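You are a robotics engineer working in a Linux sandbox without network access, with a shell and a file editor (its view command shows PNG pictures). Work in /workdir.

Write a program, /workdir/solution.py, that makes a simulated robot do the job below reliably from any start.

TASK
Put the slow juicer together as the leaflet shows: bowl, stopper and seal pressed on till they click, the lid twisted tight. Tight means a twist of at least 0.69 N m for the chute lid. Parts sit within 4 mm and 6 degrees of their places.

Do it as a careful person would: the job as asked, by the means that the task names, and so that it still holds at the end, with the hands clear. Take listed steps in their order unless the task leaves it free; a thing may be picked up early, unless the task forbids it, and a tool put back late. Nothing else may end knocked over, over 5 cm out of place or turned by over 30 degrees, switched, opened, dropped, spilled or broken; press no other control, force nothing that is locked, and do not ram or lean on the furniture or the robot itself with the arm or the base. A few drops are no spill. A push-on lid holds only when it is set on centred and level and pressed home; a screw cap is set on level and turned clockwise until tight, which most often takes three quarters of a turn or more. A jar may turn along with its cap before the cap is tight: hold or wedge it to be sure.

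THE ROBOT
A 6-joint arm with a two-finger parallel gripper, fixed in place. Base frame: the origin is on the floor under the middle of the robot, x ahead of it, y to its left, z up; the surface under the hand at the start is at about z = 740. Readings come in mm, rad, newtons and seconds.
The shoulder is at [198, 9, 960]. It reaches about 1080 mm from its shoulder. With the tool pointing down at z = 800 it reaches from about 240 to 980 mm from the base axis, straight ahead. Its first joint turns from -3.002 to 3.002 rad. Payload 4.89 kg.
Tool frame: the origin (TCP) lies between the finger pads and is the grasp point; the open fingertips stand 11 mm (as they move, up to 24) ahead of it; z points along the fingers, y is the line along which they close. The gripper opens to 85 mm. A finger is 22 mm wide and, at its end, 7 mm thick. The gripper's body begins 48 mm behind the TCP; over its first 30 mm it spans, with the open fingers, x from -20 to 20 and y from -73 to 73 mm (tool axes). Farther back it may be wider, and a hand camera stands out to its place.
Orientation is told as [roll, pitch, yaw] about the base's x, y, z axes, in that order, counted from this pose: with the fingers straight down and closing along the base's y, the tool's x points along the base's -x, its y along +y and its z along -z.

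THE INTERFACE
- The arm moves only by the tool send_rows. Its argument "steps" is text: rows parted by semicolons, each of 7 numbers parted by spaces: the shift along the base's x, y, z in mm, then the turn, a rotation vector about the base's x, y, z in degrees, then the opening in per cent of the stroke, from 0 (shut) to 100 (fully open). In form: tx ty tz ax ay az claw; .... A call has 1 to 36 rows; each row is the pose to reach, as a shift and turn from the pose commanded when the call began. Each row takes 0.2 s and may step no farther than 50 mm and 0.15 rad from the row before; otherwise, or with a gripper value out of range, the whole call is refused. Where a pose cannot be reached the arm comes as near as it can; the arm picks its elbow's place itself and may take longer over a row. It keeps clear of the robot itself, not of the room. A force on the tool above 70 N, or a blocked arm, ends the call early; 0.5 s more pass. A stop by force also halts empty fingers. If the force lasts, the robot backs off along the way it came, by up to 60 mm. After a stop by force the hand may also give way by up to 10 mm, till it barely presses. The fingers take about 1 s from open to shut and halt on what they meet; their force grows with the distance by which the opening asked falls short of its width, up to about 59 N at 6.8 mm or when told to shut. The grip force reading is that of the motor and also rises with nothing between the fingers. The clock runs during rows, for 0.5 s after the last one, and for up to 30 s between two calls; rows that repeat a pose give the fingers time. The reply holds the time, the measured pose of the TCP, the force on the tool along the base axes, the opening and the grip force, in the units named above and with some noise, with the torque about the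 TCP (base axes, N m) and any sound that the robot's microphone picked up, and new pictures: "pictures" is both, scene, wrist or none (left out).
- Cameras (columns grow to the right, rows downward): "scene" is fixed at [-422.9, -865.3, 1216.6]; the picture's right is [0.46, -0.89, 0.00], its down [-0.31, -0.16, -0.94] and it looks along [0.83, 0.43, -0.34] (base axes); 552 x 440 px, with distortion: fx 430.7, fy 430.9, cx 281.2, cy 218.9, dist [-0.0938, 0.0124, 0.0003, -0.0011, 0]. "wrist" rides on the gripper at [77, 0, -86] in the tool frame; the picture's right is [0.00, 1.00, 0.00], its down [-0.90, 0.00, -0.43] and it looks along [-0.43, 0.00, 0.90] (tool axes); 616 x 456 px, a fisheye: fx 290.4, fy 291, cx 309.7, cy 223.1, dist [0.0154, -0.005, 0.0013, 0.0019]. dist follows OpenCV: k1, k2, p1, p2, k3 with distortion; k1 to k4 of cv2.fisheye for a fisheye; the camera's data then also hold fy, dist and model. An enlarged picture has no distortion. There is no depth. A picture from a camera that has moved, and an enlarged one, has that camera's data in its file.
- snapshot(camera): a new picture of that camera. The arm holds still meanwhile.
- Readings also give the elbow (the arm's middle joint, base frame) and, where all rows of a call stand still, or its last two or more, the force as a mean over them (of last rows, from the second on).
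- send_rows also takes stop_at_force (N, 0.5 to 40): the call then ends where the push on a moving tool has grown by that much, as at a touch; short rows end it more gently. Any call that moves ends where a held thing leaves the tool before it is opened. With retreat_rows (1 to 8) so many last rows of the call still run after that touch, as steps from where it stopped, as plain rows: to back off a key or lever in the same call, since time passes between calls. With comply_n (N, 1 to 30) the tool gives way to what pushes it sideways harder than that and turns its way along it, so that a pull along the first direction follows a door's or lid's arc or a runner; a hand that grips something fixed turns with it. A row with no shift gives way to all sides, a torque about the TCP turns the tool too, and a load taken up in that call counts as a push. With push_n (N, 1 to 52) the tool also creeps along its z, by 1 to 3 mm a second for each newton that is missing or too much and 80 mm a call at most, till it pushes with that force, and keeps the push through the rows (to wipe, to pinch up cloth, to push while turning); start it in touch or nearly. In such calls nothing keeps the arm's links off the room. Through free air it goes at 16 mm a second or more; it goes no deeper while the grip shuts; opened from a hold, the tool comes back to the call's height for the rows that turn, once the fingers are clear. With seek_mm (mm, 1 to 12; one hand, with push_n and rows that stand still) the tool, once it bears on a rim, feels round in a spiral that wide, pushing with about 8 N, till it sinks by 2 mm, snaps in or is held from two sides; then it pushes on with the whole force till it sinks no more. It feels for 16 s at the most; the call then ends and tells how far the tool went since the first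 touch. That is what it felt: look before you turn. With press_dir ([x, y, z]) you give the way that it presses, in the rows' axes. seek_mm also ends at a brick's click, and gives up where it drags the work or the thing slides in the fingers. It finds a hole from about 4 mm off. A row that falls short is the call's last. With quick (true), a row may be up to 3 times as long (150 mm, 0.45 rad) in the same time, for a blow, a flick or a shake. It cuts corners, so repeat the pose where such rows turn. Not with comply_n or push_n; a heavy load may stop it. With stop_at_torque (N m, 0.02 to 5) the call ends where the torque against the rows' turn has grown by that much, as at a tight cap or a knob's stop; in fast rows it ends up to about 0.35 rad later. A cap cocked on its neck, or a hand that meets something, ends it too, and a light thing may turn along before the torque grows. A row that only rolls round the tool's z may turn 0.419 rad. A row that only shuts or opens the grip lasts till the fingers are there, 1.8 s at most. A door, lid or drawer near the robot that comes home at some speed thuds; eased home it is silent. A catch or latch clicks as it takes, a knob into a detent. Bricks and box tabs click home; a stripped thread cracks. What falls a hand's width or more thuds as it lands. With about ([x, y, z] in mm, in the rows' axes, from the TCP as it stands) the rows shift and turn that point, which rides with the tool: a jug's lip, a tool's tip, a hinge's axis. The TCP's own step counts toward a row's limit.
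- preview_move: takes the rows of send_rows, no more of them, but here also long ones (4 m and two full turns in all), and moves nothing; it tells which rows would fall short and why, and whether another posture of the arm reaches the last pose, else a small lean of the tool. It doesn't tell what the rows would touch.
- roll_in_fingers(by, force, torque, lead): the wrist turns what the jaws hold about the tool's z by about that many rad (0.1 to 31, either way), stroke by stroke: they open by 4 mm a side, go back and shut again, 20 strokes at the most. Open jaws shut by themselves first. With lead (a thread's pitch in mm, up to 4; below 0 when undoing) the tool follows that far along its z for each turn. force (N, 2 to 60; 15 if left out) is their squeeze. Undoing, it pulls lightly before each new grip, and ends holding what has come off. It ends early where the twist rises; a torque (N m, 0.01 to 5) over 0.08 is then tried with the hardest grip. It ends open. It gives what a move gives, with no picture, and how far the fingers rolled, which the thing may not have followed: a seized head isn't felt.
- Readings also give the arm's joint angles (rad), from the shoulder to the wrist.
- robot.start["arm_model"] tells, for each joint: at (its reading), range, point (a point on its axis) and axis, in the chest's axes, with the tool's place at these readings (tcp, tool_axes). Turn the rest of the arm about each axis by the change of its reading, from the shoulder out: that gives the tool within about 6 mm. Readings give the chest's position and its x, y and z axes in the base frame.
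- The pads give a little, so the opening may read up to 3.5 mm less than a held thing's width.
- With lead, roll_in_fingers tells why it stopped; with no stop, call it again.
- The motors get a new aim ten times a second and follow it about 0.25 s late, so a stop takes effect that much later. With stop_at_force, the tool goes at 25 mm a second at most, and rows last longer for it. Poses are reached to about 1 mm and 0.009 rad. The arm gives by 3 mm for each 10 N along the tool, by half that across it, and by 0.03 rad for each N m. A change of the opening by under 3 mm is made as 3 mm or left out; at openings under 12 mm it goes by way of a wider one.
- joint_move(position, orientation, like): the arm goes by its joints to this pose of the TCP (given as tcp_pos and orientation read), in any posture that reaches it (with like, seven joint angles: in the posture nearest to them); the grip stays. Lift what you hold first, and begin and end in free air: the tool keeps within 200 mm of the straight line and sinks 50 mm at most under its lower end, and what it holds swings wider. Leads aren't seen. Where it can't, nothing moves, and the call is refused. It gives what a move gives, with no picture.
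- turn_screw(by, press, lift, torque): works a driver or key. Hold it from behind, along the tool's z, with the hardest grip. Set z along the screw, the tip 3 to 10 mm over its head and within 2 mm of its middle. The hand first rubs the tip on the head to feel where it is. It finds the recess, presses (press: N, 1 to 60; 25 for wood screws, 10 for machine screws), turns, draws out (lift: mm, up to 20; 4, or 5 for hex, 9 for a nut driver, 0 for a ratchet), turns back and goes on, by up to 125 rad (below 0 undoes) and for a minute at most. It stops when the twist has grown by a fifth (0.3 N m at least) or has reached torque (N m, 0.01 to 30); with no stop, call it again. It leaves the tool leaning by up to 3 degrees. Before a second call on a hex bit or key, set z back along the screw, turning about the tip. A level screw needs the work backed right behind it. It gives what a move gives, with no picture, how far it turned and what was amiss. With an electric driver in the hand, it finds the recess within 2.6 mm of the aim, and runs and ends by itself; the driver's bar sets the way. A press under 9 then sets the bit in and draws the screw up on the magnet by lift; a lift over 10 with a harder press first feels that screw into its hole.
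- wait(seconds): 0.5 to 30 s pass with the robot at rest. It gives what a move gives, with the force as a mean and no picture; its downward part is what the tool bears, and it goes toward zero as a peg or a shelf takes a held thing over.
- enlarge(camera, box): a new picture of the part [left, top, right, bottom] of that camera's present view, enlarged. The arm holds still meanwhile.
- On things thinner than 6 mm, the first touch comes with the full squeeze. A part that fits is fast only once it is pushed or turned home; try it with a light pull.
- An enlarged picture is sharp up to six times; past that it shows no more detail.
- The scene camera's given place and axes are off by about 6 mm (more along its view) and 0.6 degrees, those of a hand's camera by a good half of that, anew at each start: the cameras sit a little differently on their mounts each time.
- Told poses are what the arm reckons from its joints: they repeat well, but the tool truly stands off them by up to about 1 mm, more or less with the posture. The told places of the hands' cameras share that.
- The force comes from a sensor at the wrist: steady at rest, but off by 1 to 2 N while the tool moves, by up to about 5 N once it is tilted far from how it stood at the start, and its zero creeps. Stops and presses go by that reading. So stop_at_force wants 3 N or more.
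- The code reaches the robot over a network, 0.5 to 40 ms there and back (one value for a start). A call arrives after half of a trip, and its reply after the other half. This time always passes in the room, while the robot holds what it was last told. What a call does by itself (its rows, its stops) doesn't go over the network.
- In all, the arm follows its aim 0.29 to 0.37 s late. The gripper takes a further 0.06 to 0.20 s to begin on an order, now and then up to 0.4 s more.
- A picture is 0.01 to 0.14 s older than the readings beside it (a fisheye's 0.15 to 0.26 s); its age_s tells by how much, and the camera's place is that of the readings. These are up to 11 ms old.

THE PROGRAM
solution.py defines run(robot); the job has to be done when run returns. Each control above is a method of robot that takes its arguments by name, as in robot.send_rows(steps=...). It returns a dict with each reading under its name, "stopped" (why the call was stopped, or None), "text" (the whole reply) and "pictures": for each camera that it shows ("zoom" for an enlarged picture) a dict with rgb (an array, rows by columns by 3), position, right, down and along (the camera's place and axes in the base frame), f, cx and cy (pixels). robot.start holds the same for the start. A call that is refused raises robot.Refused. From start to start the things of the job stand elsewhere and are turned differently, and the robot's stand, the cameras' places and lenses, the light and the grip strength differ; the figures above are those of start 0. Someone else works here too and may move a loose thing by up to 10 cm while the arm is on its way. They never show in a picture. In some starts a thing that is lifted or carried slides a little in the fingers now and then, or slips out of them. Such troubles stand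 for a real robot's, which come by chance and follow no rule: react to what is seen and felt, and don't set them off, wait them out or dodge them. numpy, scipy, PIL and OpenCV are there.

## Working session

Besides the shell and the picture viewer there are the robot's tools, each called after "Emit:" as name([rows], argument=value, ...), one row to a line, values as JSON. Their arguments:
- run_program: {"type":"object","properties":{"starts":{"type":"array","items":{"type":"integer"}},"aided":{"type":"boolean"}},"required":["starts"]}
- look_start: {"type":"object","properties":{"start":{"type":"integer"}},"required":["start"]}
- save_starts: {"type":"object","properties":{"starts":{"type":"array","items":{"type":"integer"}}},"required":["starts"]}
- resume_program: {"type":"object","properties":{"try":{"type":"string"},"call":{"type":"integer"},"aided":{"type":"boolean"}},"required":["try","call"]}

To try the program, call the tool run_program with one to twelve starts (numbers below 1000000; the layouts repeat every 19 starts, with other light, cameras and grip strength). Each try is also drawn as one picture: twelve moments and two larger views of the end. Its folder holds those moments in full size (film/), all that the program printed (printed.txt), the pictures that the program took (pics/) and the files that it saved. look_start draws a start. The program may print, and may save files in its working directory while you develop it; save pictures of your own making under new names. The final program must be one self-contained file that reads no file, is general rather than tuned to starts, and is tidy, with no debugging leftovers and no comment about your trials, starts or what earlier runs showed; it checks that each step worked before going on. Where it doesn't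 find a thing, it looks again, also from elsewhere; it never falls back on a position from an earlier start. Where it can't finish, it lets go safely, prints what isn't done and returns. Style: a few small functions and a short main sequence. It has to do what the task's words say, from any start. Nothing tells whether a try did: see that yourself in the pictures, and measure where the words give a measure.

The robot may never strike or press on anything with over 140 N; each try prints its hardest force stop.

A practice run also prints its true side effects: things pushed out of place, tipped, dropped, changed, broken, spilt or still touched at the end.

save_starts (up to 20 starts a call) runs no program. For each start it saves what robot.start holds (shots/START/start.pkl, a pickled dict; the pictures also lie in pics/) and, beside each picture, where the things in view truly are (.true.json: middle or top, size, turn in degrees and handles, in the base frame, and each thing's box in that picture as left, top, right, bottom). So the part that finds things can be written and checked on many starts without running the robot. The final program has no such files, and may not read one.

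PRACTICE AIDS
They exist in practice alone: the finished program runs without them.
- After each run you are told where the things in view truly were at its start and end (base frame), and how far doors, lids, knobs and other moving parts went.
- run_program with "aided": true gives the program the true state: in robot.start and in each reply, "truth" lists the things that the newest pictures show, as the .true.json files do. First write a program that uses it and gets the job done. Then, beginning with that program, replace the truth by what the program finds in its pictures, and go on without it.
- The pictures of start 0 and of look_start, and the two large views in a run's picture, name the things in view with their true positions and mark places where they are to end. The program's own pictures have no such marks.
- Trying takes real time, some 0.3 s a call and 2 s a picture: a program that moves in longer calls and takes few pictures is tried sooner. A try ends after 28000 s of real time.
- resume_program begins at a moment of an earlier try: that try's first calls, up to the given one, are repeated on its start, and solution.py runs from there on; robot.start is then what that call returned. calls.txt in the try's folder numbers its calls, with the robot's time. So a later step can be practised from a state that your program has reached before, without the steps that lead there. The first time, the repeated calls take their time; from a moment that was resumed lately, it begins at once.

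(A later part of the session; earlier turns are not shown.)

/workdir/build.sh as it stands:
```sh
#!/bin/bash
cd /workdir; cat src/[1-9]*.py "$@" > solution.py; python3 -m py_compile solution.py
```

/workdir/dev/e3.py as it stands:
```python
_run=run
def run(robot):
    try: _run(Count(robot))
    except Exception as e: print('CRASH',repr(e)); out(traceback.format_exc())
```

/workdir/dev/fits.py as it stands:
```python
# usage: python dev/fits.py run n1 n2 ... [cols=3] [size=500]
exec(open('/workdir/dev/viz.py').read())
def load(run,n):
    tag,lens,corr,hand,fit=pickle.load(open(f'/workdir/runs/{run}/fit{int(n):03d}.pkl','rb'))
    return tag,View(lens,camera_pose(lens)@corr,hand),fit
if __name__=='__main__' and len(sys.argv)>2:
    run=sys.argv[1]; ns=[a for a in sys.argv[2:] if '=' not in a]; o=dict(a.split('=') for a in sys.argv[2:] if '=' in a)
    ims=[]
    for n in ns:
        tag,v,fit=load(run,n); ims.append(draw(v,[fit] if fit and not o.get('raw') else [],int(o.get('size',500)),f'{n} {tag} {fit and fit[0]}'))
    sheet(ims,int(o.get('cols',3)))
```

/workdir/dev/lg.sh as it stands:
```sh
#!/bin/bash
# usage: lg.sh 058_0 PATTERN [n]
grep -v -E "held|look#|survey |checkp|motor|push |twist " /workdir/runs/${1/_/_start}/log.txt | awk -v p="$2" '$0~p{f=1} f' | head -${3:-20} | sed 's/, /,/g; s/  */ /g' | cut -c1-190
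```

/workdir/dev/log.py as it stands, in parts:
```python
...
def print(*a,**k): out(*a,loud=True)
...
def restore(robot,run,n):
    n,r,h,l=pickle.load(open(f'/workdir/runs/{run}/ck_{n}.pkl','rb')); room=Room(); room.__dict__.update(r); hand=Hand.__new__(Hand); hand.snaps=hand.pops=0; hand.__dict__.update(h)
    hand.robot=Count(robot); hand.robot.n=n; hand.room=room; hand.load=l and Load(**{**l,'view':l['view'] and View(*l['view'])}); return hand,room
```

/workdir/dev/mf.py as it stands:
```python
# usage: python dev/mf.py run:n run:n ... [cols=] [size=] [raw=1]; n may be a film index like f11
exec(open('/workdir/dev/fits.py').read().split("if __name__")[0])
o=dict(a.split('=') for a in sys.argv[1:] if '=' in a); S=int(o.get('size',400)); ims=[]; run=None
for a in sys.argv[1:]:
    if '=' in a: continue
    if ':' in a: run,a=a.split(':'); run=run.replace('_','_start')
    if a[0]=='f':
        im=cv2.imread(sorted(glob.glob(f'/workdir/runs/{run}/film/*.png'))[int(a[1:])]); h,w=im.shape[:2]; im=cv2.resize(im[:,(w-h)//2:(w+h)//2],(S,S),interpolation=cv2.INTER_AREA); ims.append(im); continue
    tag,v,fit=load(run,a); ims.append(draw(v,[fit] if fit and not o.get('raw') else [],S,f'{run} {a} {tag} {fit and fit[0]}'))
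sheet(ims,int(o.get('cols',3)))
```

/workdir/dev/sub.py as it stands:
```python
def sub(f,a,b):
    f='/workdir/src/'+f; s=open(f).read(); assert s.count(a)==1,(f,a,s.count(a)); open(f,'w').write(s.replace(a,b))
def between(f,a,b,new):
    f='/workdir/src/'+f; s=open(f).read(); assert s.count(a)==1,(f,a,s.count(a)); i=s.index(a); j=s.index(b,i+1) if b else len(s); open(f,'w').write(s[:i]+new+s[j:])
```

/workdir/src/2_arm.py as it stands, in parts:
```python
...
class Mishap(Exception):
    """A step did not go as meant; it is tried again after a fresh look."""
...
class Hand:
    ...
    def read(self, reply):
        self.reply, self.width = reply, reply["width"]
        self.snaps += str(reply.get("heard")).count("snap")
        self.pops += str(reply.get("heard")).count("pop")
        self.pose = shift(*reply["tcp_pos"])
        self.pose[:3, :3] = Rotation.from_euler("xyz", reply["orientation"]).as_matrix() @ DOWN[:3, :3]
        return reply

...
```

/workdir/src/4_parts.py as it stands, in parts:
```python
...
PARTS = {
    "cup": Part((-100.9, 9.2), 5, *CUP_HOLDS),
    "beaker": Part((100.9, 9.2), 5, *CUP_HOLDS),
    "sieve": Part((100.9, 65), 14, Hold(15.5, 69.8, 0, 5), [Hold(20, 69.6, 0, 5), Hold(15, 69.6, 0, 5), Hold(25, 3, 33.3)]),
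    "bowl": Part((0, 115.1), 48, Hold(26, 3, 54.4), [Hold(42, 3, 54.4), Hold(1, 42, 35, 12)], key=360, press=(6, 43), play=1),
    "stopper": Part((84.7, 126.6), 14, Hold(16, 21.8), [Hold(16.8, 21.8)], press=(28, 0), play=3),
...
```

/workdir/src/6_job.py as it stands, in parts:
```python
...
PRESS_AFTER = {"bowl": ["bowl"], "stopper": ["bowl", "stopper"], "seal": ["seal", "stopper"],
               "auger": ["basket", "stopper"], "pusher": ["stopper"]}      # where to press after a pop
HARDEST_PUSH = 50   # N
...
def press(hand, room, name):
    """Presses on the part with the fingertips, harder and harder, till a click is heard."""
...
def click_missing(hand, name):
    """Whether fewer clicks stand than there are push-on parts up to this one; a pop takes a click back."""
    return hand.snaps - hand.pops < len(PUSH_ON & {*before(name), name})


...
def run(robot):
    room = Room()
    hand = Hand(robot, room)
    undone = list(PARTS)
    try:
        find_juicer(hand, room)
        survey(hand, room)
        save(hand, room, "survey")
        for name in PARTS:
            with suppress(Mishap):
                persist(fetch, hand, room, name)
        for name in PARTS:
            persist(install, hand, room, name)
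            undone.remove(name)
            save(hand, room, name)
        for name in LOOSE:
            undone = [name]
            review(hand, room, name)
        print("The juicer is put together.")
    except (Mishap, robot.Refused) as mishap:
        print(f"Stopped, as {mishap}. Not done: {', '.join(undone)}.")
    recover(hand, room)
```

```bash
cd /workdir && cat > dev/e4.py <<'E'
def run(robot):
    hand,room=restore(robot,'070_start73',741); hand.load=None; hand.read(robot.start)
    try:
        print(hand.snaps,hand.pops)
        PARTS['pusher'].press=(87.5,0)
        press(hand,room,'pusher'); print(hand.snaps,hand.pops)
    except Exception as e: print(repr(e))
E
./build.sh dev/log.py dev/e4.py
```

```text
(no output)
```

Emit:
resume_program(try="070_start73", call=741)

```text
start 73: the program ran to its end; ended at 1608 s after 21 calls; force stops 0; side effects: none; picture: runs/071_start73/film.png
truly, at the start (base frame, mm): 
truly, at the end (base frame, mm): juice beaker middle [502.0, -617.0, 784.0], turned 145.0 degrees; pulp cup middle [643.0, -474.0, 784.0], turned 122.0 degrees; froth sieve middle [502.0, -616.0, 819.0], turned -170.0 degrees; wiper frame middle [574.0, -545.0, 892.0], turned -59.0 degrees; strainer basket middle [573.0, -545.0, 898.0], turned 35.0 degrees; auger middle [573.0, -545.0, 906.0], turned -135.0 degrees; hopper middle [574.0, -545.0, 1005.0], turned 99.0 degrees; pusher middle [574.0, -545.0, 994.0], turned -125.0 degrees; juicer bowl middle [572.0, -546.0, 881.0], turned -134.0 degrees; spout stopper middle [514.0, -606.0, 881.0], turned -127.0 degrees; chute lid middle [573.0, -545.0, 946.0], turned -51.0 degrees; juicer motor middle [573.0, -545.0, 821.0], turned -135.0 degrees; leaflet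 middle [747.0, -845.0, 873.0], turned -134.0 degrees
3 1
3 1
```

```bash
cd /workdir; cut -c1-150 runs/071_start73/log.txt; grep -E "heard" runs/070_start73/log.txt | cut -c1-170; awk '$1>690 && $1<742' runs/070_start73/log.txt | grep -E "push|look " | cut -c1-130 | head -18
```

```text
   0    0.0 3 1
 747 1586.7 push 4.3 [-0.5, -2.4, 4.1] [0.38, -0.11, -0.06] 0.0 38.2
 748 1588.0 push 4.3 [-0.7, -1.7, 7.7] [0.32, -0.1, -0.05] 0.0 38.4
 749 1589.3 push 4.2 [-0.7, -1.4, 10.9] [0.31, -0.06, -0.06] 0.0 38.2
 750 1590.7 push 4.1 [-0.9, -1.3, 15.3] [0.35, -0.05, -0.06] 0.0 38.2
 751 1592.0 push 4.1 [-0.6, -1.2, 18.1] [0.34, -0.04, -0.06] 0.0 37.9
 752 1593.3 push 3.9 [0.1, -1.7, 21.4] [0.28, 0.02, -0.06] 0.0 37.9
 753 1594.6 push 2.8 [-0.9, -0.9, 24.2] [0.3, -0.01, -0.06] 0.0 37.9
 754 1595.9 push 2.8 [0.6, -2.2, 28.1] [0.25, -0.01, -0.05] 0.0 37.7
 755 1597.2 push 2.7 [0.6, -2.5, 32.0] [0.29, -0.03, -0.06] 0.0 37.9
 756 1598.5 push 2.7 [0.8, -2.4, 35.4] [0.3, 0.0, -0.07] 0.0 37.7
 757 1599.8 push 2.7 [0.8, -2.5, 37.2] [0.32, 0.01, -0.06] 0.0 37.8
 758 1601.1 push 2.7 [0.7, -1.8, 41.1] [0.27, 0.02, -0.06] 0.0 38.1
 759 1602.4 push 2.6 [0.7, -1.6, 44.9] [0.28, 0.03, -0.06] 0.0 36.9
 760 1603.7 push 2.6 [-0.6, 0.9, 48.7] [0.33, 0.09, -0.07] 0.0 37.5
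 761 1605.0 push 2.6 [0.5, -0.9, 52.3] [0.33, 0.1, -0.07] 0.0 37.6
 762 1607.5 3 1
 193  415.2    ! send_rows  {'heard': 'snap'} [573.2, -545.2, 883.5]
 277  582.6    ! send_rows  {'heard': 'snap'} [512.6, -604.7, 919.2]
 313  649.7    ! send_rows  {'heard': 'snap'} [572.8, -544.7, 888.5]
 455  954.9    ! send_rows  {'the forearm leant on something, up to 37 N': '', 'heard': 'pop'} [701.0, -571.7, 808.8]
 691 1501.0 push 15.1 [-0.1, -2.2, -0.3] [0.32, -0.03, -0.06] 0.0 38.8
 692 1502.3 push 13.0 [0.4, -2.0, 0.4] [0.33, 0.03, -0.05] 0.0 38.6
 693 1503.6 push 11.1 [0.1, -1.7, 0.4] [0.27, -0.01, -0.05] 0.0 38.6
 694 1504.9 push 8.8 [-0.5, -1.1, 0.9] [0.2, -0.11, -0.05] 0.0 38.7
 695 1506.2 push 7.0 [0.2, -1.4, 1.3] [0.24, 0.0, -0.05] 0.0 39.1
 696 1507.5 push 4.7 [-0.1, -1.6, 0.1] [0.25, -0.05, -0.05] 0.0 39.0
 697 1508.8 push 4.3 [-0.4, -1.5, 2.7] [0.34, -0.13, -0.04] 0.0 38.2
 698 1510.1 push 4.2 [-0.4, -1.4, 5.2] [0.41, -0.14, -0.03] 0.0 38.5
 704 1521.8 push 3.6 [-0.6, -1.1, 3.7] [0.28, -0.08, -0.03] 0.0 38.0
 705 1523.1 push 3.3 [-0.6, -1.1, 7.2] [0.39, -0.1, -0.03] 0.0 38.7
 706 1524.4 push 3.2 [-0.9, -0.8, 9.0] [0.42, -0.12, -0.01] 0.0 38.6
 707 1525.7 push 2.7 [-1.8, -1.0, 12.1] [0.53, -0.22, -0.01] 0.0 39.1
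 708 1527.0 push 1.9 [-3.3, -2.7, 14.9] [0.67, -0.25, 0.03] 0.0 39.1
 709 1528.3 push 1.7 [-2.8, -2.8, 18.2] [0.75, -0.28, 0.03] 0.0 39.2
 710 1529.6 push 0.5 [-3.3, -3.1, 19.7] [0.86, -0.34, 0.06] 0.0 38.1
 711 1530.9 push 0.5 [-4.8, -3.2, 23.7] [0.91, -0.29, 0.08] 0.0 37.8
 712 1532.2 push 0.4 [-5.8, -2.3, 27.6] [0.92, -0.37, 0.08] 0.0 37.5
 713 1533.5 push 0.4 [-5.6, -2.1, 29.2] [0.98, -0.34, 0.09] 0.0 37.4
```

```bash
cd /workdir; cat > dev/e4.py <<'E'
def run(robot):
    global HARDEST_PUSH
    hand,room=restore(robot,'070_start73',741); hand.load=None; hand.read(robot.start)
    try:
        PARTS['pusher'].press=(87.5,0); HARDEST_PUSH=61
        press(hand,room,'pusher'); print(hand.snaps,hand.pops)
        if hand.snaps<4: HARDEST_PUSH=50; press(hand,room,'stopper'); print(hand.snaps,hand.pops)
    except Exception as e: print(repr(e))
E
./build.sh dev/log.py dev/e4.py
```

```text
(no output)
```

Emit:
resume_program(try="070_start73", call=741)

```text
start 73: the program ran to its end; ended at 1644 s after 45 calls; force stops 0; side effects: sj hopper is still touched; picture: runs/072_start73/film.png
truly, at the start (base frame, mm): 
truly, at the end (base frame, mm): juice beaker middle [502.0, -616.0, 784.0], turned 145.0 degrees; pulp cup middle [643.0, -474.0, 784.0], turned 122.0 degrees; froth sieve middle [503.0, -617.0, 819.0], turned -167.0 degrees; wiper frame middle [574.0, -544.0, 893.0], turned -59.0 degrees; strainer basket middle [573.0, -545.0, 900.0], turned 35.0 degrees; auger middle [573.0, -544.0, 907.0], turned -135.0 degrees; hopper middle [575.0, -544.0, 1007.0], turned 99.0 degrees; pusher middle [574.0, -544.0, 996.0], turned -125.0 degrees; juicer bowl middle [572.0, -545.0, 882.0], turned -134.0 degrees; spout stopper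 middle [514.0, -605.0, 883.0], turned -127.0 degrees; chute lid middle [573.0, -545.0, 947.0], turned -51.0 degrees; juicer motor middle [573.0, -545.0, 821.0], turned -135.0 degrees; leaflet middle [747.0, -845.0, 873.0], turned -134.0 degrees
3 1
3 1
```

```bash
cd /workdir && python3 - <<'E'
exec(open('/workdir/dev/sub.py').read())
sub('6_job.py','''"auger": ["basket", "stopper"], "pusher": ["stopper"]}      # where to press after a pop''','''"auger": ["basket", "stopper"]}      # where to press after a pop''')
sub('6_job.py','''        print("The juicer is put together.")
''','''        if click_missing(hand, "pusher"):
            undone = ["the clicks"]
            raise Mishap("a pop was heard under the tight lid")
        print("The juicer is put together.")
''')
E
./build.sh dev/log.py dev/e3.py
```

```text
(no output)
```

Emit:
run_program(starts=[73,89,92,108,111,79,80,81,76,77,86,87])

```text
start 73: the program ran to its end; ended at 3222 s after 1473 calls; force stops 0; side effects: none; picture: runs/073_start73/film.png
truly, at the start (base frame, mm): 
truly, at the end (base frame, mm): juice beaker middle [325.0, -665.0, 775.0], turned 28.0 degrees; pulp cup middle [645.0, -475.0, 784.0], turned 165.0 degrees; froth sieve middle [451.0, -572.0, 754.0], turned 87.0 degrees; wiper frame middle [584.0, -554.0, 893.0], turned -56.0 degrees; strainer basket middle [584.0, -555.0, 900.0], turned 47.0 degrees; juicer bowl middle [584.0, -555.0, 882.0], turned -128.0 degrees; spout stopper middle [532.0, -622.0, 883.0], turned -119.0 degrees; chute lid middle [584.0, -555.0, 947.0], turned -38.0 degrees; juicer motor middle [585.0, -554.0, 821.0], turned -128.0 degrees; scrap tray middle [254.0, -898.0, 752.0], turned -135.0 degrees; filter lid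 middle [138.0, -1015.0, 929.0], turned -135.0 degrees; water filter middle [127.0, -1004.0, 826.0], turned -135.0 degrees; leaflet middle [747.0, -845.0, 873.0], turned -134.0 degrees
beaker: the beaker is not between the fingers
beaker: the beaker has shifted in the fingers
beaker: the beaker does not stand up
beaker: the beaker does not stand up
beaker: the beaker does not stand up
beaker: the beaker does not stand up
beaker: the beaker does not stand up
beaker: the beaker does not stand up
CRASH SystemError('dev time limit')

start 89: the program ran to its end; ended at 1118 s after 530 calls; force stops 0; side effects: none; picture: runs/073_start89/film.png
truly, at the start (base frame, mm): 
truly, at the end (base frame, mm): juice beaker middle [537.0, -580.0, 784.0], turned -105.0 degrees; pulp cup middle [678.0, -438.0, 784.0], turned 120.0 degrees; froth sieve middle [536.0, -580.0, 819.0], turned 132.0 degrees; wiper frame middle [609.0, -510.0, 892.0], turned -40.0 degrees; strainer basket middle [609.0, -509.0, 899.0], turned -26.0 degrees; auger middle [608.0, -510.0, 906.0], turned -134.0 degrees; hopper middle [609.0, -509.0, 1005.0], turned -136.0 degrees; pusher middle [608.0, -509.0, 994.0], turned -44.0 degrees; juicer bowl middle [607.0, -510.0, 881.0], turned -134.0 degrees; spout stopper middle [549.0, -570.0, 881.0], turned -126.0 degrees; chute lid middle [608.0, -509.0, 946.0], turned -101.0 degrees; juicer motor middle [608.0, -509.0, 821.0], turned -135.0 degrees
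bowl: the bowl is not where it was
The juicer is put together.

start 92: the program ran to its end; ended at 1256 s after 486 calls; force stops 0; side effects: none; picture: runs/073_start92/film.png
truly, at the start (base frame, mm): 
truly, at the end (base frame, mm): juice beaker middle [502.0, -616.0, 784.0], turned 146.0 degrees; pulp cup middle [644.0, -475.0, 784.0], turned 125.0 degrees; froth sieve middle [502.0, -616.0, 819.0], turned -164.0 degrees; wiper frame middle [573.0, -545.0, 892.0], turned -60.0 degrees; strainer basket middle [573.0, -545.0, 899.0], turned 34.0 degrees; auger middle [573.0, -544.0, 906.0], turned -135.0 degrees; hopper middle [707.0, -369.0, 762.0], turned 97.0 degrees; pusher middle [600.0, -693.0, 785.0], turned -21.0 degrees; juicer bowl middle [572.0, -545.0, 881.0], turned -135.0 degrees; spout stopper middle [512.0, -604.0, 881.0], turned -128.0 degrees; chute lid middle [1035.0, -555.0, 789.0], turned 81.0 degrees; juicer motor middle [573.0, -545.0, 821.0], turned -135.0 degrees; leaflet middle [747.0, -845.0, 873.0], turned -134.0 degrees
lid: the lid is not where it was
lid: there is no room to take the lid
lid: there is no room to take the lid
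lid: there is no room to take the lid
lid: there is no room to take the lid
lid: there is no room to take the lid
lid: there is no room to take the lid
lid: there is no room to take the lid
lid: there is no room to take the lid
lid: there is no room to take the lid
lid: there is no room to take the lid
lid: there is no room to take the lid
lid: there is no room to take the lid
lid: there is no room to take the lid
lid: there is no room to take the lid
lid: there is no room to take the lid
lid: there is no room to take the lid
lid: there is no room to take the lid
lid: there is no room to take the lid
lid: there is no room to take the lid
Stopped, as the lid could not be put in. Not done: lid, hopper, pusher.

start 108: the program ran to its end; ended at 1104 s after 552 calls; force stops 0; side effects: none; picture: runs/073_start108/film.png
truly, at the start (base frame, mm): 
truly, at the end (base frame, mm): juice beaker middle [537.0, -580.0, 784.0], turned -107.0 degrees; pulp cup middle [679.0, -439.0, 784.0], turned 122.0 degrees; froth sieve middle [536.0, -580.0, 819.0], turned 134.0 degrees; wiper frame middle [609.0, -509.0, 892.0], turned -27.0 degrees; strainer basket middle [608.0, -510.0, 899.0], turned -32.0 degrees; auger middle [608.0, -509.0, 906.0], turned -135.0 degrees; hopper middle [608.0, -510.0, 1005.0], turned -165.0 degrees; pusher middle [609.0, -510.0, 994.0], turned -44.0 degrees; juicer bowl middle [607.0, -510.0, 881.0], turned -135.0 degrees; spout stopper middle [548.0, -569.0, 881.0], turned -128.0 degrees; chute lid middle [608.0, -509.0, 946.0], turned -102.0 degrees; juicer motor middle [608.0, -509.0, 821.0], turned -135.0 degrees
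cup: the cup has left the fingers
The juicer is put together.

start 111: the program ran to its end; ended at 1069 s after 515 calls; force stops 0; side effects: none; picture: runs/073_start111/film.png
truly, at the start (base frame, mm): 
truly, at the end (base frame, mm): juice beaker middle [501.0, -616.0, 784.0], turned 145.0 degrees; pulp cup middle [643.0, -474.0, 784.0], turned 128.0 degrees; froth sieve middle [500.0, -617.0, 819.0], turned -161.0 degrees; wiper frame middle [573.0, -545.0, 892.0], turned -60.0 degrees; strainer basket middle [573.0, -545.0, 899.0], turned 35.0 degrees; auger middle [573.0, -545.0, 906.0], turned -122.0 degrees; hopper middle [573.0, -546.0, 1005.0], turned 63.0 degrees; pusher middle [573.0, -545.0, 994.0], turned -111.0 degrees; juicer bowl middle [572.0, -545.0, 881.0], turned -135.0 degrees; spout stopper middle [513.0, -605.0, 881.0], turned -130.0 degrees; chute lid middle [573.0, -545.0, 946.0], turned -28.0 degrees; juicer motor middle [573.0, -545.0, 821.0], turned -135.0 degrees
lid: the lid is not where it was
The juicer is put together.

start 79: the program ran to its end; ended at 1108 s after 508 calls; force stops 0; side effects: none; picture: runs/073_start79/film.png
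truly, at the start (base frame, mm): juice beaker middle [604.0, -381.0, 775.0], turned -5.0 degrees; pulp cup middle [652.0, 267.0, 775.0], turned 43.0 degrees; froth sieve middle [619.0, -221.0, 754.0], turned -64.0 degrees; wiper frame middle [727.0, -362.0, 770.0], turned -70.0 degrees; strainer basket middle [897.0, -277.0, 776.0], turned 11.0 degrees; auger middle [664.0, 54.0, 770.0], turned 154.0 degrees; hopper middle [947.0, -27.0, 762.0], turned 163.0 degrees; pusher middle [942.0, -172.0, 785.0], turned 78.0 degrees; juicer bowl middle [832.0, 220.0, 766.0], turned 16.0 degrees; spout stopper middle [691.0, -128.0, 754.0], turned 97.0 degrees; shaft seal middle [576.0, 83.0, 747.0], turned -102.0 degrees; chute lid middle [1038.0, 241.0, 789.0], turned 171.0 degrees
truly, at the end (base frame, mm): juice beaker middle [791.0, -129.0, 784.0], turned 115.0 degrees; pulp cup middle [790.0, 71.0, 784.0], turned -44.0 degrees; froth sieve middle [790.0, -130.0, 819.0], turned -97.0 degrees; wiper frame middle [791.0, -30.0, 892.0], turned -39.0 degrees; strainer basket middle [791.0, -30.0, 899.0], turned 26.0 degrees; auger middle [790.0, -30.0, 906.0], turned 92.0 degrees; hopper middle [790.0, -30.0, 1005.0], turned 12.0 degrees; pusher middle [790.0, -29.0, 994.0], turned 33.0 degrees; juicer bowl middle [790.0, -31.0, 881.0], turned -90.0 degrees; spout stopper middle [790.0, -115.0, 881.0], turned -146.0 degrees; chute lid middle [790.0, -30.0, 946.0], turned 81.0 degrees; juicer motor middle [790.0, -30.0, 821.0], turned -90.0 degrees
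cup: the cup is not where it was
The juicer is put together.

start 80: the program ran to its end; ended at 1070 s after 504 calls; force stops 0; side effects: none; picture: runs/073_start80/film.png
truly, at the start (base frame, mm): juice beaker middle [271.0, -563.0, 775.0], turned -120.0 degrees; pulp cup middle [646.0, -120.0, 775.0], turned -19.0 degrees; froth sieve middle [384.0, -466.0, 754.0], turned -138.0 degrees; wiper frame middle [409.0, -635.0, 770.0], turned -130.0 degrees; strainer basket middle [481.0, -760.0, 776.0], turned -11.0 degrees; auger middle [536.0, -295.0, 770.0], turned -58.0 degrees; hopper middle [704.0, -566.0, 762.0], turned 77.0 degrees; pusher middle [595.0, -656.0, 785.0], turned -159.0 degrees; juicer bowl middle [726.0, -289.0, 766.0], turned 141.0 degrees; spout stopper middle [420.0, -386.0, 754.0], turned 17.0 degrees; shaft seal middle [332.0, -394.0, 747.0], turned -153.0 degrees; chute lid middle [935.0, -543.0, 789.0], turned 78.0 degrees; juicer motor middle [573.0, -474.0, 821.0], turned -135.0 degrees
truly, at the end (base frame, mm): juice beaker middle [502.0, -545.0, 784.0], turned -17.0 degrees; pulp cup middle [644.0, -404.0, 784.0], turned -126.0 degrees; froth sieve middle [503.0, -545.0, 819.0], turned -179.0 degrees; wiper frame middle [574.0, -474.0, 892.0], turned -114.0 degrees; strainer basket middle [573.0, -474.0, 899.0], turned 4.0 degrees; auger middle [573.0, -474.0, 906.0], turned -135.0 degrees; hopper middle [573.0, -475.0, 1005.0], turned 129.0 degrees; pusher middle [573.0, -475.0, 994.0], turned -160.0 degrees; juicer bowl middle [572.0, -475.0, 881.0], turned -135.0 degrees; spout stopper middle [513.0, -534.0, 881.0], turned -152.0 degrees; chute lid middle [573.0, -474.0, 946.0], turned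 -41.0 degrees; juicer motor middle [573.0, -474.0, 821.0], turned -135.0 degrees
sieve: the sieve is not between the fingers
The juicer is put together.

start 81: the program ran to its end; ended at 1095 s after 506 calls; force stops 0; side effects: none; picture: runs/073_start81/film.png
truly, at the start (base frame, mm): juice beaker middle [276.0, -543.0, 775.0], turned 11.0 degrees; pulp cup middle [630.0, -194.0, 775.0], turned 101.0 degrees; froth sieve middle [322.0, -407.0, 754.0], turned 113.0 degrees; wiper frame middle [346.0, -697.0, 770.0], turned -63.0 degrees; strainer basket middle [503.0, -737.0, 776.0], turned 161.0 degrees; auger middle [553.0, -267.0, 770.0], turned -20.0 degrees; hopper middle [727.0, -509.0, 762.0], turned -111.0 degrees; pusher middle [656.0, -606.0, 785.0], turned -39.0 degrees; juicer bowl middle [775.0, -292.0, 766.0], turned -57.0 degrees; spout stopper middle [415.0, -575.0, 754.0], turned 15.0 degrees; shaft seal middle [480.0, -423.0, 747.0], turned 146.0 degrees; chute lid middle [940.0, -544.0, 789.0], turned 156.0 degrees; juicer motor middle [573.0, -474.0, 821.0], turned -135.0 degrees
truly, at the end (base frame, mm): juice beaker middle [502.0, -545.0, 784.0], turned 115.0 degrees; pulp cup middle [643.0, -403.0, 784.0], turned -6.0 degrees; froth sieve middle [501.0, -546.0, 819.0], turned 84.0 degrees; wiper frame middle [573.0, -474.0, 892.0], turned -33.0 degrees; strainer basket middle [572.0, -475.0, 899.0], turned 177.0 degrees; auger middle [573.0, -474.0, 906.0], turned 44.0 degrees; hopper middle [573.0, -474.0, 1005.0], turned 163.0 degrees; pusher middle [573.0, -474.0, 994.0], turned -159.0 degrees; juicer bowl middle [572.0, -475.0, 881.0], turned -135.0 degrees; spout stopper middle [512.0, -534.0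, 881.0], turned 173.0 degrees; chute lid middle [573.0, -474.0, 946.0], turned 15.0 degrees; juicer motor middle [573.0, -474.0, 821.0], turned -135.0 degrees
seal: the seal is not between the fingers
The juicer is put together.

start 76: the program ran to its end; ended at 1031 s after 470 calls; force stops 0; side effects: none; picture: runs/073_start76/film.png
truly, at the start (base frame, mm): 
truly, at the end (base frame, mm): juice beaker middle [326.0, -581.0, 784.0], turned 4.0 degrees; pulp cup middle [466.0, -438.0, 784.0], turned -169.0 degrees; froth sieve middle [327.0, -581.0, 819.0], turned -155.0 degrees; wiper frame middle [396.0, -509.0, 892.0], turned -136.0 degrees; strainer basket middle [397.0, -509.0, 899.0], turned -149.0 degrees; auger middle [396.0, -509.0, 906.0], turned 44.0 degrees; hopper middle [397.0, -509.0, 1005.0], turned 143.0 degrees; pusher middle [396.0, -509.0, 994.0], turned 27.0 degrees; juicer bowl middle [395.0, -510.0, 881.0], turned -135.0 degrees; spout stopper middle [336.0, -569.0, 881.0], turned -133.0 degrees; chute lid middle [396.0, -509.0, 946.0], turned -12.0 degrees; juicer motor middle [396.0, -509.0, 821.0], turned -135.0 degrees
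beaker: the beaker has left the fingers
basket: the basket is not between the fingers
The juicer is put together.

start 77: the program ran to its end; ended at 1041 s after 546 calls; force stops 1, the hardest at 70 N; side effects: none; picture: runs/073_start77/film.png
truly, at the start (base frame, mm): 
truly, at the end (base frame, mm): juice beaker middle [466.0, -509.0, 784.0], turned 140.0 degrees; pulp cup middle [608.0, -368.0, 784.0], turned -155.0 degrees; froth sieve middle [465.0, -510.0, 819.0], turned 127.0 degrees; wiper frame middle [538.0, -437.0, 892.0], turned -125.0 degrees; strainer basket middle [538.0, -439.0, 899.0], turned -164.0 degrees; auger middle [538.0, -438.0, 906.0], turned 45.0 degrees; hopper middle [537.0, -439.0, 1005.0], turned 164.0 degrees; pusher middle [537.0, -439.0, 994.0], turned 58.0 degrees; juicer bowl middle [537.0, -439.0, 881.0], turned -136.0 degrees; spout stopper middle [477.0, -498.0, 881.0], turned 158.0 degrees; chute lid middle [537.0, -438.0, 946.0], turned -71.0 degrees; juicer motor middle [537.0, -438.0, 821.0], turned -135.0 degrees
stopper: the hand has met something
The juicer is put together.

start 86: the program ran to its end; ended at 1031 s after 506 calls; force stops 0; side effects: none; picture: runs/073_start86/film.png
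truly, at the start (base frame, mm): 
truly, at the end (base frame, mm): juice beaker middle [397.0, -510.0, 784.0], turned 132.0 degrees; pulp cup middle [537.0, -367.0, 784.0], turned -149.0 degrees; froth sieve middle [397.0, -509.0, 819.0], turned -144.0 degrees; wiper frame middle [467.0, -440.0, 892.0], turned -109.0 degrees; strainer basket middle [467.0, -439.0, 899.0], turned -44.0 degrees; auger middle [466.0, -439.0, 906.0], turned 45.0 degrees; hopper middle [467.0, -438.0, 1005.0], turned 75.0 degrees; pusher middle [467.0, -439.0, 994.0], turned 152.0 degrees; juicer bowl middle [466.0, -439.0, 881.0], turned -135.0 degrees; spout stopper middle [407.0, -499.0, 881.0], turned -172.0 degrees; chute lid middle [467.0, -439.0, 946.0], turned 15.0 degrees; juicer motor middle [467.0, -439.0, 821.0], turned -135.0 degrees
frame: the frame has left the fingers
hopper: the hopper has shifted in the fingers
The juicer is put together.

start 87: the program ran to its end; ended at 992 s after 489 calls; force stops 0; side effects: none; picture: runs/073_start87/film.png
truly, at the start (base frame, mm): 
truly, at the end (base frame, mm): juice beaker middle [466.0, -440.0, 784.0], turned -18.0 degrees; pulp cup middle [608.0, -297.0, 784.0], turned 121.0 degrees; froth sieve middle [465.0, -440.0, 819.0], turned 145.0 degrees; wiper frame middle [538.0, -369.0, 892.0], turned -109.0 degrees; strainer basket middle [537.0, -369.0, 899.0], turned 161.0 degrees; auger middle [538.0, -368.0, 906.0], turned -135.0 degrees; hopper middle [537.0, -369.0, 1005.0], turned -60.0 degrees; pusher middle [537.0, -369.0, 994.0], turned 165.0 degrees; juicer bowl middle [537.0, -369.0, 881.0], turned -135.0 degrees; spout stopper middle [477.0, -428.0, 881.0], turned -135.0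 degrees; chute lid middle [537.0, -368.0, 946.0], turned -26.0 degrees; juicer motor middle [537.0, -368.0, 821.0], turned -135.0 degrees
The juicer is put together.
```

```bash
cd /workdir; dev/lg.sh 073_73 "plan lid" 14; grep -E " twist |  ! |turning" runs/073_start73/log.txt | head -32 | sed 's/, /,/g; s/  */ /g' | cut -c1-170; echo; dev/lg.sh 073_92 "turning lid" 9; echo; dev/lg.sh 073_111 "look auger" 14
```

```text
 390 840.5 plan lid 0.2 [-0.0,-0.0,-45.11] [-0.0,-0.0,-59.98]
 392 850.6 see lid 0.72 [-0.19,-0.25,0.0] 2.04 #109
 395 856.5 see lid 0.64 [0.17,0.65,0.0] 2.14 #110
 398 860.3 gripped lid 0.66 [0.19,-0.29,0.0] [0.0,-0.0,-0.0] 42.3 47.3 #111
 400 862.2 gauge lid 0.66 0.66 0.67 [0.0,-0.0,0.0] [-0.0,-0.0,0.0] 42.3 #112
 402 869.9 gauge lid 0.66 0.66 0.6 [0.0,-0.0,0.0] [-0.0,-0.0,-0.0] 42.3 #113
 405 876.2 lowered [-0.04,0.16,4.4] [-0.3,-1.7,-0.4] False
 411 887.4 look lid seat_fits [0.63,0.63,0.63] [0.26,0.14,208.79] 0.04 #114
 446 946.0 look lid seat_fits [0.65,0.65,0.53] [0.12,0.16,205.52] 0.05 #116
 446 946.0 plan hopper 0.15 [-0.0,-0.0,-45.01] [-0.0,-0.0,-59.98]
 448 954.3 see hopper 0.87 [-0.39,0.18,0.0] 0.0 #118
 451 960.0 see hopper 0.84 [-0.19,-0.17,0.0] 2.42 #119
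 454 963.5 gripped hopper 0.89 [-0.85,0.09,0.0] [0.0,0.0,0.0] 4.5 44.0 #120
 456 965.4 gauge hopper 0.89 0.89 0.87 [-0.0,0.0,0.0] [-0.0,0.0,-0.0] 4.5 #121
 27 57.8 turning lid 64.2 [85,44,0,8] [-26.24,-36.55,-35.68] [-38.97,-22.5,-60.0] 0.0 0.0 [-242.23,168.36,0.0]
 47 127.1 turning hopper 15.02 [46.5,3,44.1,8] [0.0,0.0,-44.98] [0.0,0.0,-40.0] 0.0 0.0 [-75.62,303.14,0.0]
 189 441.0 ! send_rows {'heard': 'snap'} [572.2,-544.7,884.2]
 194 450.4 turning stopper 9.67 [16.8,21.8,0,8] [48.95,-22.8,-114.98] [-31.18,18.0,-120.0] 180.0 90.0 [-8.38,-26.53,-3.07]
 214 492.5 turning stopper 11.32 [16.8,21.8,0,8] [47.37,-27.44,-120.09] [-36.19,-6.38,-80.0] 91.49 0.0 [1.75,-0.69,3.85]
 257 582.7 ! send_rows stopped in row 3: it sank and bears again,or is held from two sides {'the tool went since the first touch': [0.6,0.5,-9.2]} [511.7,-605.3,907.7]
 277 615.1 ! send_rows {'heard': 'snap'} [512.8,-604.1,919.1]
 316 686.4 ! send_rows {'heard': 'snap'} [573.0,-544.5,888.5]
 418 901.6 twist 12.0 0.09 [-0.14,-0.16,1.1] [-0.8,-1.8,4.0] 43.7
 419 903.1 twist 24.0 0.09 [-0.24,-0.06,0.7] [-0.9,-1.4,5.4] 43.7
 420 904.6 twist 36.0 0.08 [-0.04,-0.26,0.1] [-1.3,-1.1,4.3] 43.7
 421 906.1 twist 48.0 0.08 [-0.04,-0.26,-0.3] [0.1,-1.4,4.3] 43.7
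 422 907.6 twist 60.0 0.08 [-0.14,0.04,-0.7] [-0.4,-1.8,4.1] 43.7
 423 909.1 twist 72.0 0.36 [-0.04,0.04,-1.1] [-1.0,-1.8,4.0] 43.7
 424 910.6 twist 79.56 0.54 [-0.04,0.34,-1.6] [-2.8,1.4,25.6] 43.7
 425 912.1 twist 83.11 0.49 [0.06,-0.26,-2.2] [-1.6,0.7,23.9] 44.0
 426 913.6 twist 87.78 0.72 [0.06,-0.36,-2.5] [-2.2,0.7,24.6] 44.0
 427 915.1 twist 89.28 0.76 [0.06,-0.36,-2.5] [-0.8,0.3,23.4] 44.0
 428 916.6 twist 90.78 0.75 [0.06,-0.26,-2.6] [-1.3,0.2,25.5] 44.0
 429 918.1 twist 92.28 0.77 [0.06,-0.26,-2.6] [-1.3,-0.1,23.9] 44.0
 430 919.6 twist 93.78 0.77 [0.06,-0.26,-2.7] [-2.2,0.5,25.9] 44.0
 431 921.1 twist 95.28 0.85 [0.06,-0.26,-2.7] [-0.9,1.0,23.5] 44.0
 432 922.6 twist 96.78 0.9 [0.16,-0.56,-2.7] [-1.1,0.3,25.8] 44.0
 433 924.1 twist 98.28 0.85 [0.26,-0.66,-3.0] [-1.3,-0.3,24.3] 44.0
 434 925.6 twist 99.78 0.77 [0.26,-0.86,-3.0] [-0.5,-2.0,24.4] 44.0
 435 927.1 twist 101.28 0.8 [0.26,-1.06,-3.0] [-0.8,-2.4,25.3] 43.7
 436 928.6 twist 102.78 0.63 [0.36,-1.36,-2.8] [-1.0,-3.9,25.8] 43.7
 437 930.2 twist 104.33 0.6 [0.36,-1.76,-2.8] [0.5,-5.7,23.8] 43.7
 438 931.7 twist 106.56 0.52 [0.26,-2.56,-2.8] [0.3,-6.5,24.3] 43.1
 439 933.2 twist 110.56 1.11 [0.06,-2.06,-2.8] [-0.7,-4.6,26.1] 42.8
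 502 1090.2 turning beaker 32.3 [40,66.6,0,5] [16.41,-41.24,-158.3] [-0.0,-45.62,-180.0] 1.23 0.0 [-147.49,-49.56,-13.54]
 513 1130.3 ! send_rows {'heard': 'pop'} [491.1,-619.0,882.1]

 27 58.3 turning lid 63.79 [85,44,0,8] [-25.79,-36.87,-34.98] [-38.97,-22.5,-60.0] 0.0 0.0 [-241.81,168.34,0.0]
 29 93.4 see lid 0.06 [15.13,-13.23,0.0] 0.0 #1
 29 93.4 lid: the lid is not where it was
 35 102.6 look lid tumbled_fits [0.32,0.24,0.21] [-314.61,329.08,49.95] 0.84 #2
 39 137.0 look lid table_fits [0.55,0.54,0.5] [-319.84,333.97,48.5] 0.0 #4
 39 137.0 turning lid inf None
 39 137.0 prod lid 52140.16 [-30.0,0.0,10.0] [-320.46,334.74,96.48] [-220.0,-10.0,0.0]
 39 137.0 lid: there is no room to take the lid
 45 158.5 look lid tumbled_fits [0.53,0.53,0.49] [-319.7,333.62,48.5] 0.0 #6

 362 758.1 look auger table_fits [0.6,0.59,0.59] [-206.5,91.26,28.04] 0.58 #95
 362 758.1 plan auger 1.38 [0.09,0.58,-68.65] [-0.0,-0.0,-44.99]
 364 766.6 see auger 0.59 [-0.27,0.3,0.0] 0.62 #97
 367 772.1 see auger 0.61 [0.22,0.06,0.0] 0.75 #98
 374 779.3 gripped auger 0.55 [-0.53,-0.03,0.0] [0.0,-0.0,0.0] 14.0 41.3 #99
 376 781.0 gauge auger 0.55 0.55 0.57 [0.0,0.0,0.0] [-0.0,0.0,-0.0] 14.0 #100
 378 786.9 gauge auger 0.55 0.55 0.51 [0.0,0.0,-0.0] [0.0,-0.0,0.0] 14.0 #101
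 384 798.2 lowered [-0.61,0.42,-1.36] [0.7,0.0,0.6] True
 390 809.3 look auger seat_fits [0.51,0.5,0.46] [-0.27,0.36,165.06] 0.68 #102
 390 809.3 plan lid 21.87 [-17.06,-16.88,-45.32] [-20.78,-12.0,-59.99]
 392 818.0 see lid 0.69 [0.33,-0.3,0.0] 0.0 #104
 395 823.5 see lid 0.55 [0.11,0.24,0.0] 0.11 #105
 400 828.4 gripped lid 0.58 [-0.0,-0.66,0.0] [-0.0,0.0,-0.0] 44.0 47.4 #106
 402 830.2 gauge lid 0.58 0.58 0.53 [-0.0,0.0,-0.0] [0.0,-0.0,0.0] 44.0 #107
```

```bash
cd /workdir && for d in runs/068_* runs/070_* runs/073_*; do echo -n "${d:5:3}_${d#*start} "; grep " twist " $d/log.txt | awk '$5>0.2{printf "%.0f:%.2f ",$4,$5}'; echo; done | cut -c1-200
```

```text
068_57 72:0.35 80:0.45 85:0.60 88:0.65 89:0.68 91:0.72 92:0.76 94:0.74 95:0.74 97:0.73 98:1.07 
068_58 72:0.40 79:0.54 82:0.60 84:0.66 86:0.69 87:0.74 89:0.76 90:0.75 92:0.76 93:0.76 95:1.08 
068_59 72:0.39 79:0.58 82:0.64 83:0.66 85:0.64 86:0.70 88:0.77 89:0.76 91:0.77 92:0.78 94:0.77 95:1.19 
068_60 72:0.36 80:0.59 82:0.66 84:0.69 85:0.73 86:0.76 88:0.76 90:0.76 91:0.76 92:0.77 94:0.74 96:0.85 97:0.89 98:0.94 100:0.96 102:0.89 103:0.95 104:0.87 106:0.81 108:0.91 109:0.96 110:0.39 117:1.21 
068_61 72:0.37 79:0.62 81:0.64 83:0.69 84:0.73 86:0.78 87:0.80 89:0.79 90:0.80 92:0.91 93:0.84 95:0.74 96:0.91 98:1.08 
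068_62 72:0.38 79:0.57 82:0.66 84:0.69 85:0.72 86:0.74 88:0.74 90:0.75 91:0.75 92:0.95 94:0.99 96:1.54 
068_63 72:0.37 79:0.35 87:0.64 89:0.69 90:0.73 92:0.74 93:0.73 95:0.76 96:0.73 98:0.69 99:0.80 101:1.04 
068_64 72:0.40 79:0.43 85:0.69 86:0.72 88:0.77 89:0.78 91:0.79 92:0.79 94:0.79 95:1.16 
068_65 72:0.37 79:0.58 82:0.68 84:0.69 85:0.73 86:0.77 88:0.76 90:0.76 91:0.76 92:0.93 94:0.89 96:0.76 97:0.73 98:0.66 100:0.59 102:0.72 104:0.87 105:0.77 107:1.11 
068_66 72:0.38 79:0.60 81:0.65 83:0.68 84:0.74 86:0.75 87:0.76 89:0.77 90:0.77 92:0.92 93:0.88 95:0.77 96:0.83 98:1.24 
068_67 72:0.35 80:0.58 82:0.69 84:0.71 85:0.74 87:0.75 88:0.74 90:0.75 91:0.74 93:1.00 
068_68 72:0.38 79:0.57 82:0.63 84:0.68 85:0.72 87:0.76 88:0.76 90:0.77 91:0.77 93:0.77 94:1.05 
070_204 72:0.37 79:0.57 82:0.61 84:0.65 86:0.70 87:0.74 89:0.75 90:0.75 92:0.74 93:0.75 95:0.97 96:0.90 98:0.85 99:0.76 101:0.75 102:0.71 104:0.56 107:0.31 116:1.08 
070_223 72:0.39 79:0.56 82:0.62 84:0.67 85:0.71 87:0.75 88:0.77 90:0.77 91:0.77 93:0.77 94:0.98 96:1.25 
070_50 72:0.38 79:0.60 81:0.65 83:0.68 84:0.72 86:0.77 87:0.76 89:0.78 90:0.77 92:0.82 93:1.49 
070_52 72:0.36 80:0.58 82:0.66 84:0.69 85:0.72 87:0.74 88:0.75 90:0.75 91:0.76 93:0.77 94:1.02 
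070_55 72:0.35 80:0.46 85:0.58 88:0.66 89:0.71 91:0.76 92:0.79 94:0.78 95:0.78 97:0.77 98:1.04 
070_69 72:0.36 80:0.59 82:0.63 84:0.58 86:0.50 91:0.73 92:0.77 94:0.76 95:0.75 97:0.76 98:1.11 
070_70 72:0.37 79:0.56 82:0.65 84:0.72 85:0.72 87:0.74 88:0.74 90:0.73 91:0.74 93:0.78 94:0.78 96:0.78 97:1.06 
070_71 72:0.27 82:0.56 85:0.62 86:0.66 88:0.71 89:0.76 91:0.76 92:0.77 94:0.76 95:0.79 97:0.94 98:1.09 
070_72 72:0.38 79:0.57 82:0.66 84:0.69 85:0.71 86:0.75 88:0.77 90:0.76 91:0.76 92:0.90 94:0.83 96:0.79 97:0.78 98:0.76 100:1.05 
070_73 72:0.37 79:0.59 82:0.66 83:0.69 85:0.75 86:0.77 88:0.76 89:0.76 91:0.77 92:1.02 
070_74 72:0.21 83:0.55 86:0.60 88:0.64 90:0.68 91:0.73 93:0.76 94:0.77 96:0.75 97:0.78 99:0.76 100:1.37 
070_75 72:0.37 79:0.52 83:0.63 85:0.68 86:0.72 88:0.75 89:0.78 91:0.77 92:0.77 94:0.77 95:1.22 
073_108 72:0.38 79:0.59 82:0.64 83:0.68 85:0.69 86:0.71 88:0.74 89:0.75 91:0.74 92:0.76 94:0.75 95:1.02 
073_111 72:0.33 80:0.54 84:0.58 86:0.69 88:0.73 89:0.75 91:0.74 92:0.76 94:0.75 95:0.92 97:1.22 
073_73 72:0.36 80:0.54 83:0.49 88:0.72 89:0.76 91:0.75 92:0.77 94:0.77 95:0.85 97:0.90 98:0.85 100:0.77 101:0.80 103:0.63 104:0.60 107:0.52 111:1.11 
073_76 72:0.36 80:0.39 86:0.55 90:0.65 91:0.68 93:0.72 94:0.76 96:0.74 97:0.76 99:0.73 100:1.10 
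073_77 72:0.39 79:0.35 87:0.49 91:0.56 94:0.44 100:0.74 102:0.74 103:0.74 105:0.75 106:0.74 108:0.67 109:1.21 
073_79 72:0.38 79:0.59 82:0.65 83:0.70 85:0.73 86:0.76 88:0.76 89:0.74 91:0.74 92:0.94 94:1.27 
073_80 72:0.36 80:0.40 86:0.64 88:0.67 89:0.73 91:0.74 92:0.74 94:0.74 95:0.74 97:0.76 98:0.90 100:0.68 101:0.62 103:0.54 107:1.13 
073_81 72:0.40 79:0.58 81:0.62 83:0.57 86:0.70 88:0.74 89:0.77 90:0.77 92:0.80 94:0.78 95:0.80 96:0.91 98:0.81 100:1.04 
073_86 72:0.37 79:0.31 88:0.58 91:0.64 92:0.69 94:0.73 95:0.76 97:0.76 98:0.76 100:0.77 101:1.24 
073_87 72:0.36 80:0.55 83:0.64 84:0.69 86:0.69 87:0.74 89:0.76 90:0.74 92:0.74 93:0.87 95:1.16 
073_89 72:0.37 79:0.39 86:0.69 88:0.71 89:0.72 91:0.72 92:0.66 94:0.58 96:0.75 98:0.75 99:0.52 103:0.30 112:1.05 
073_92 
```

```bash
cd /workdir && python3 dev/mf.py 073_111:95 96 97 98 99 101 102 103 size=330 cols=4; for s in 89 77; do grep " twist " runs/073_start$s/log.txt | tail -13 | sed 's/, /,/g; s/  */ /g' | cut -d' ' -f5- | cut -c1-70; echo; done; dev/lg.sh 073_77 "met something" 3; grep -B6 "met something" runs/073_start77/log.txt | cut -c1-170
```

```text
72.0 0.37 [0.01,-0.28,-1.2] [-1.0,-2.1,3.4] 43.9
79.33 0.39 [0.01,-0.38,-2.4] [-2.1,0.3,23.1] 43.9
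86.22 0.69 [0.11,-0.48,-2.7] [-1.9,0.7,24.1] 43.9
87.72 0.71 [0.11,-0.48,-2.8] [-2.0,0.7,24.7] 43.9
89.22 0.72 [0.21,-0.58,-2.9] [-2.9,0.9,26.2] 43.9
90.72 0.72 [0.21,-0.78,-2.9] [-2.6,0.3,26.7] 43.9
92.22 0.66 [0.41,-0.78,-2.9] [-2.0,-0.4,24.2] 43.9
93.72 0.58 [0.51,-1.18,-2.9] [-1.4,-2.0,26.1] 43.6
96.39 0.75 [0.51,-1.18,-3.0] [-0.9,-2.4,25.9] 43.6
97.89 0.75 [0.41,-1.18,-3.0] [-1.2,-2.4,24.1] 43.6
99.39 0.52 [0.41,-1.28,-3.0] [-1.2,-1.6,24.2] 43.6
103.39 0.3 [0.31,-0.88,-3.0] [-2.2,0.7,26.0] 43.2
112.28 1.05 [0.21,-1.08,-3.0] [0.1,-2.3,26.0] 43.2

60.0 0.09 [0.26,-0.14,-1.0] [-0.4,-0.4,4.5] 44.1
72.0 0.39 [-0.04,-0.04,-1.3] [-0.4,-0.3,4.7] 44.1
78.89 0.35 [0.46,-0.64,-3.3] [-2.5,2.1,20.9] 44.1
86.67 0.49 [0.56,-0.94,-3.5] [-0.9,-0.3,22.7] 44.1
91.33 0.56 [0.56,-1.04,-3.5] [-1.3,-0.4,25.0] 43.8
94.44 0.44 [0.36,-1.34,-3.2] [-0.8,-0.3,25.2] 43.0
100.22 0.74 [0.26,-1.64,-3.2] [0.6,-3.4,25.1] 42.7
101.72 0.74 [0.26,-1.64,-3.2] [0.8,-3.8,24.6] 42.7
103.22 0.74 [0.16,-1.64,-3.3] [0.8,-3.7,24.9] 42.7
104.72 0.75 [0.16,-1.64,-3.3] [0.6,-3.8,24.7] 42.7
106.22 0.74 [0.06,-1.64,-3.4] [0.8,-4.2,24.3] 42.7
107.72 0.67 [0.16,-1.54,-3.3] [-1.8,0.6,26.4] 42.3
109.22 1.21 [0.06,-1.34,-3.3] [-2.0,0.4,24.2] 42.3

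 251 487.9 stopper: the hand has met something
 257 499.6 look stopper seat_fits [0.81,0.8,0.79] [85.15,-0.82,141.34] 2.1 #57
 297 559.7 ! send_rows {'heard': 'snap'} [477.2,-497.9,918.7]
 246  481.9 push 0.9 [-5.5, 3.5, 26.3] [0.17, 0.31, 0.0] 41.3 5.1
 247  483.1 push 0.9 [-4.7, 2.6, 29.7] [0.15, 0.26, 0.0] 41.6 5.5
 248  484.3 push 0.8 [-6.9, 4.6, 34.9] [0.29, 0.33, 0.0] 42.0 7.1
 249  485.4 push 0.7 [-5.8, 3.9, 38.3] [0.27, 0.28, 0.01] 42.3 8.1
 250  486.6 push 0.6 [-6.4, 4.4, 43.1] [0.32, 0.32, 0.0] 42.7 9.4
 251  487.9    ! send_rows stopped in row 3: the force on the tool passed its limit at 70 N (the   [538.2, -439.0, 883.4]
 251  487.9 stopper: the hand has met something
```

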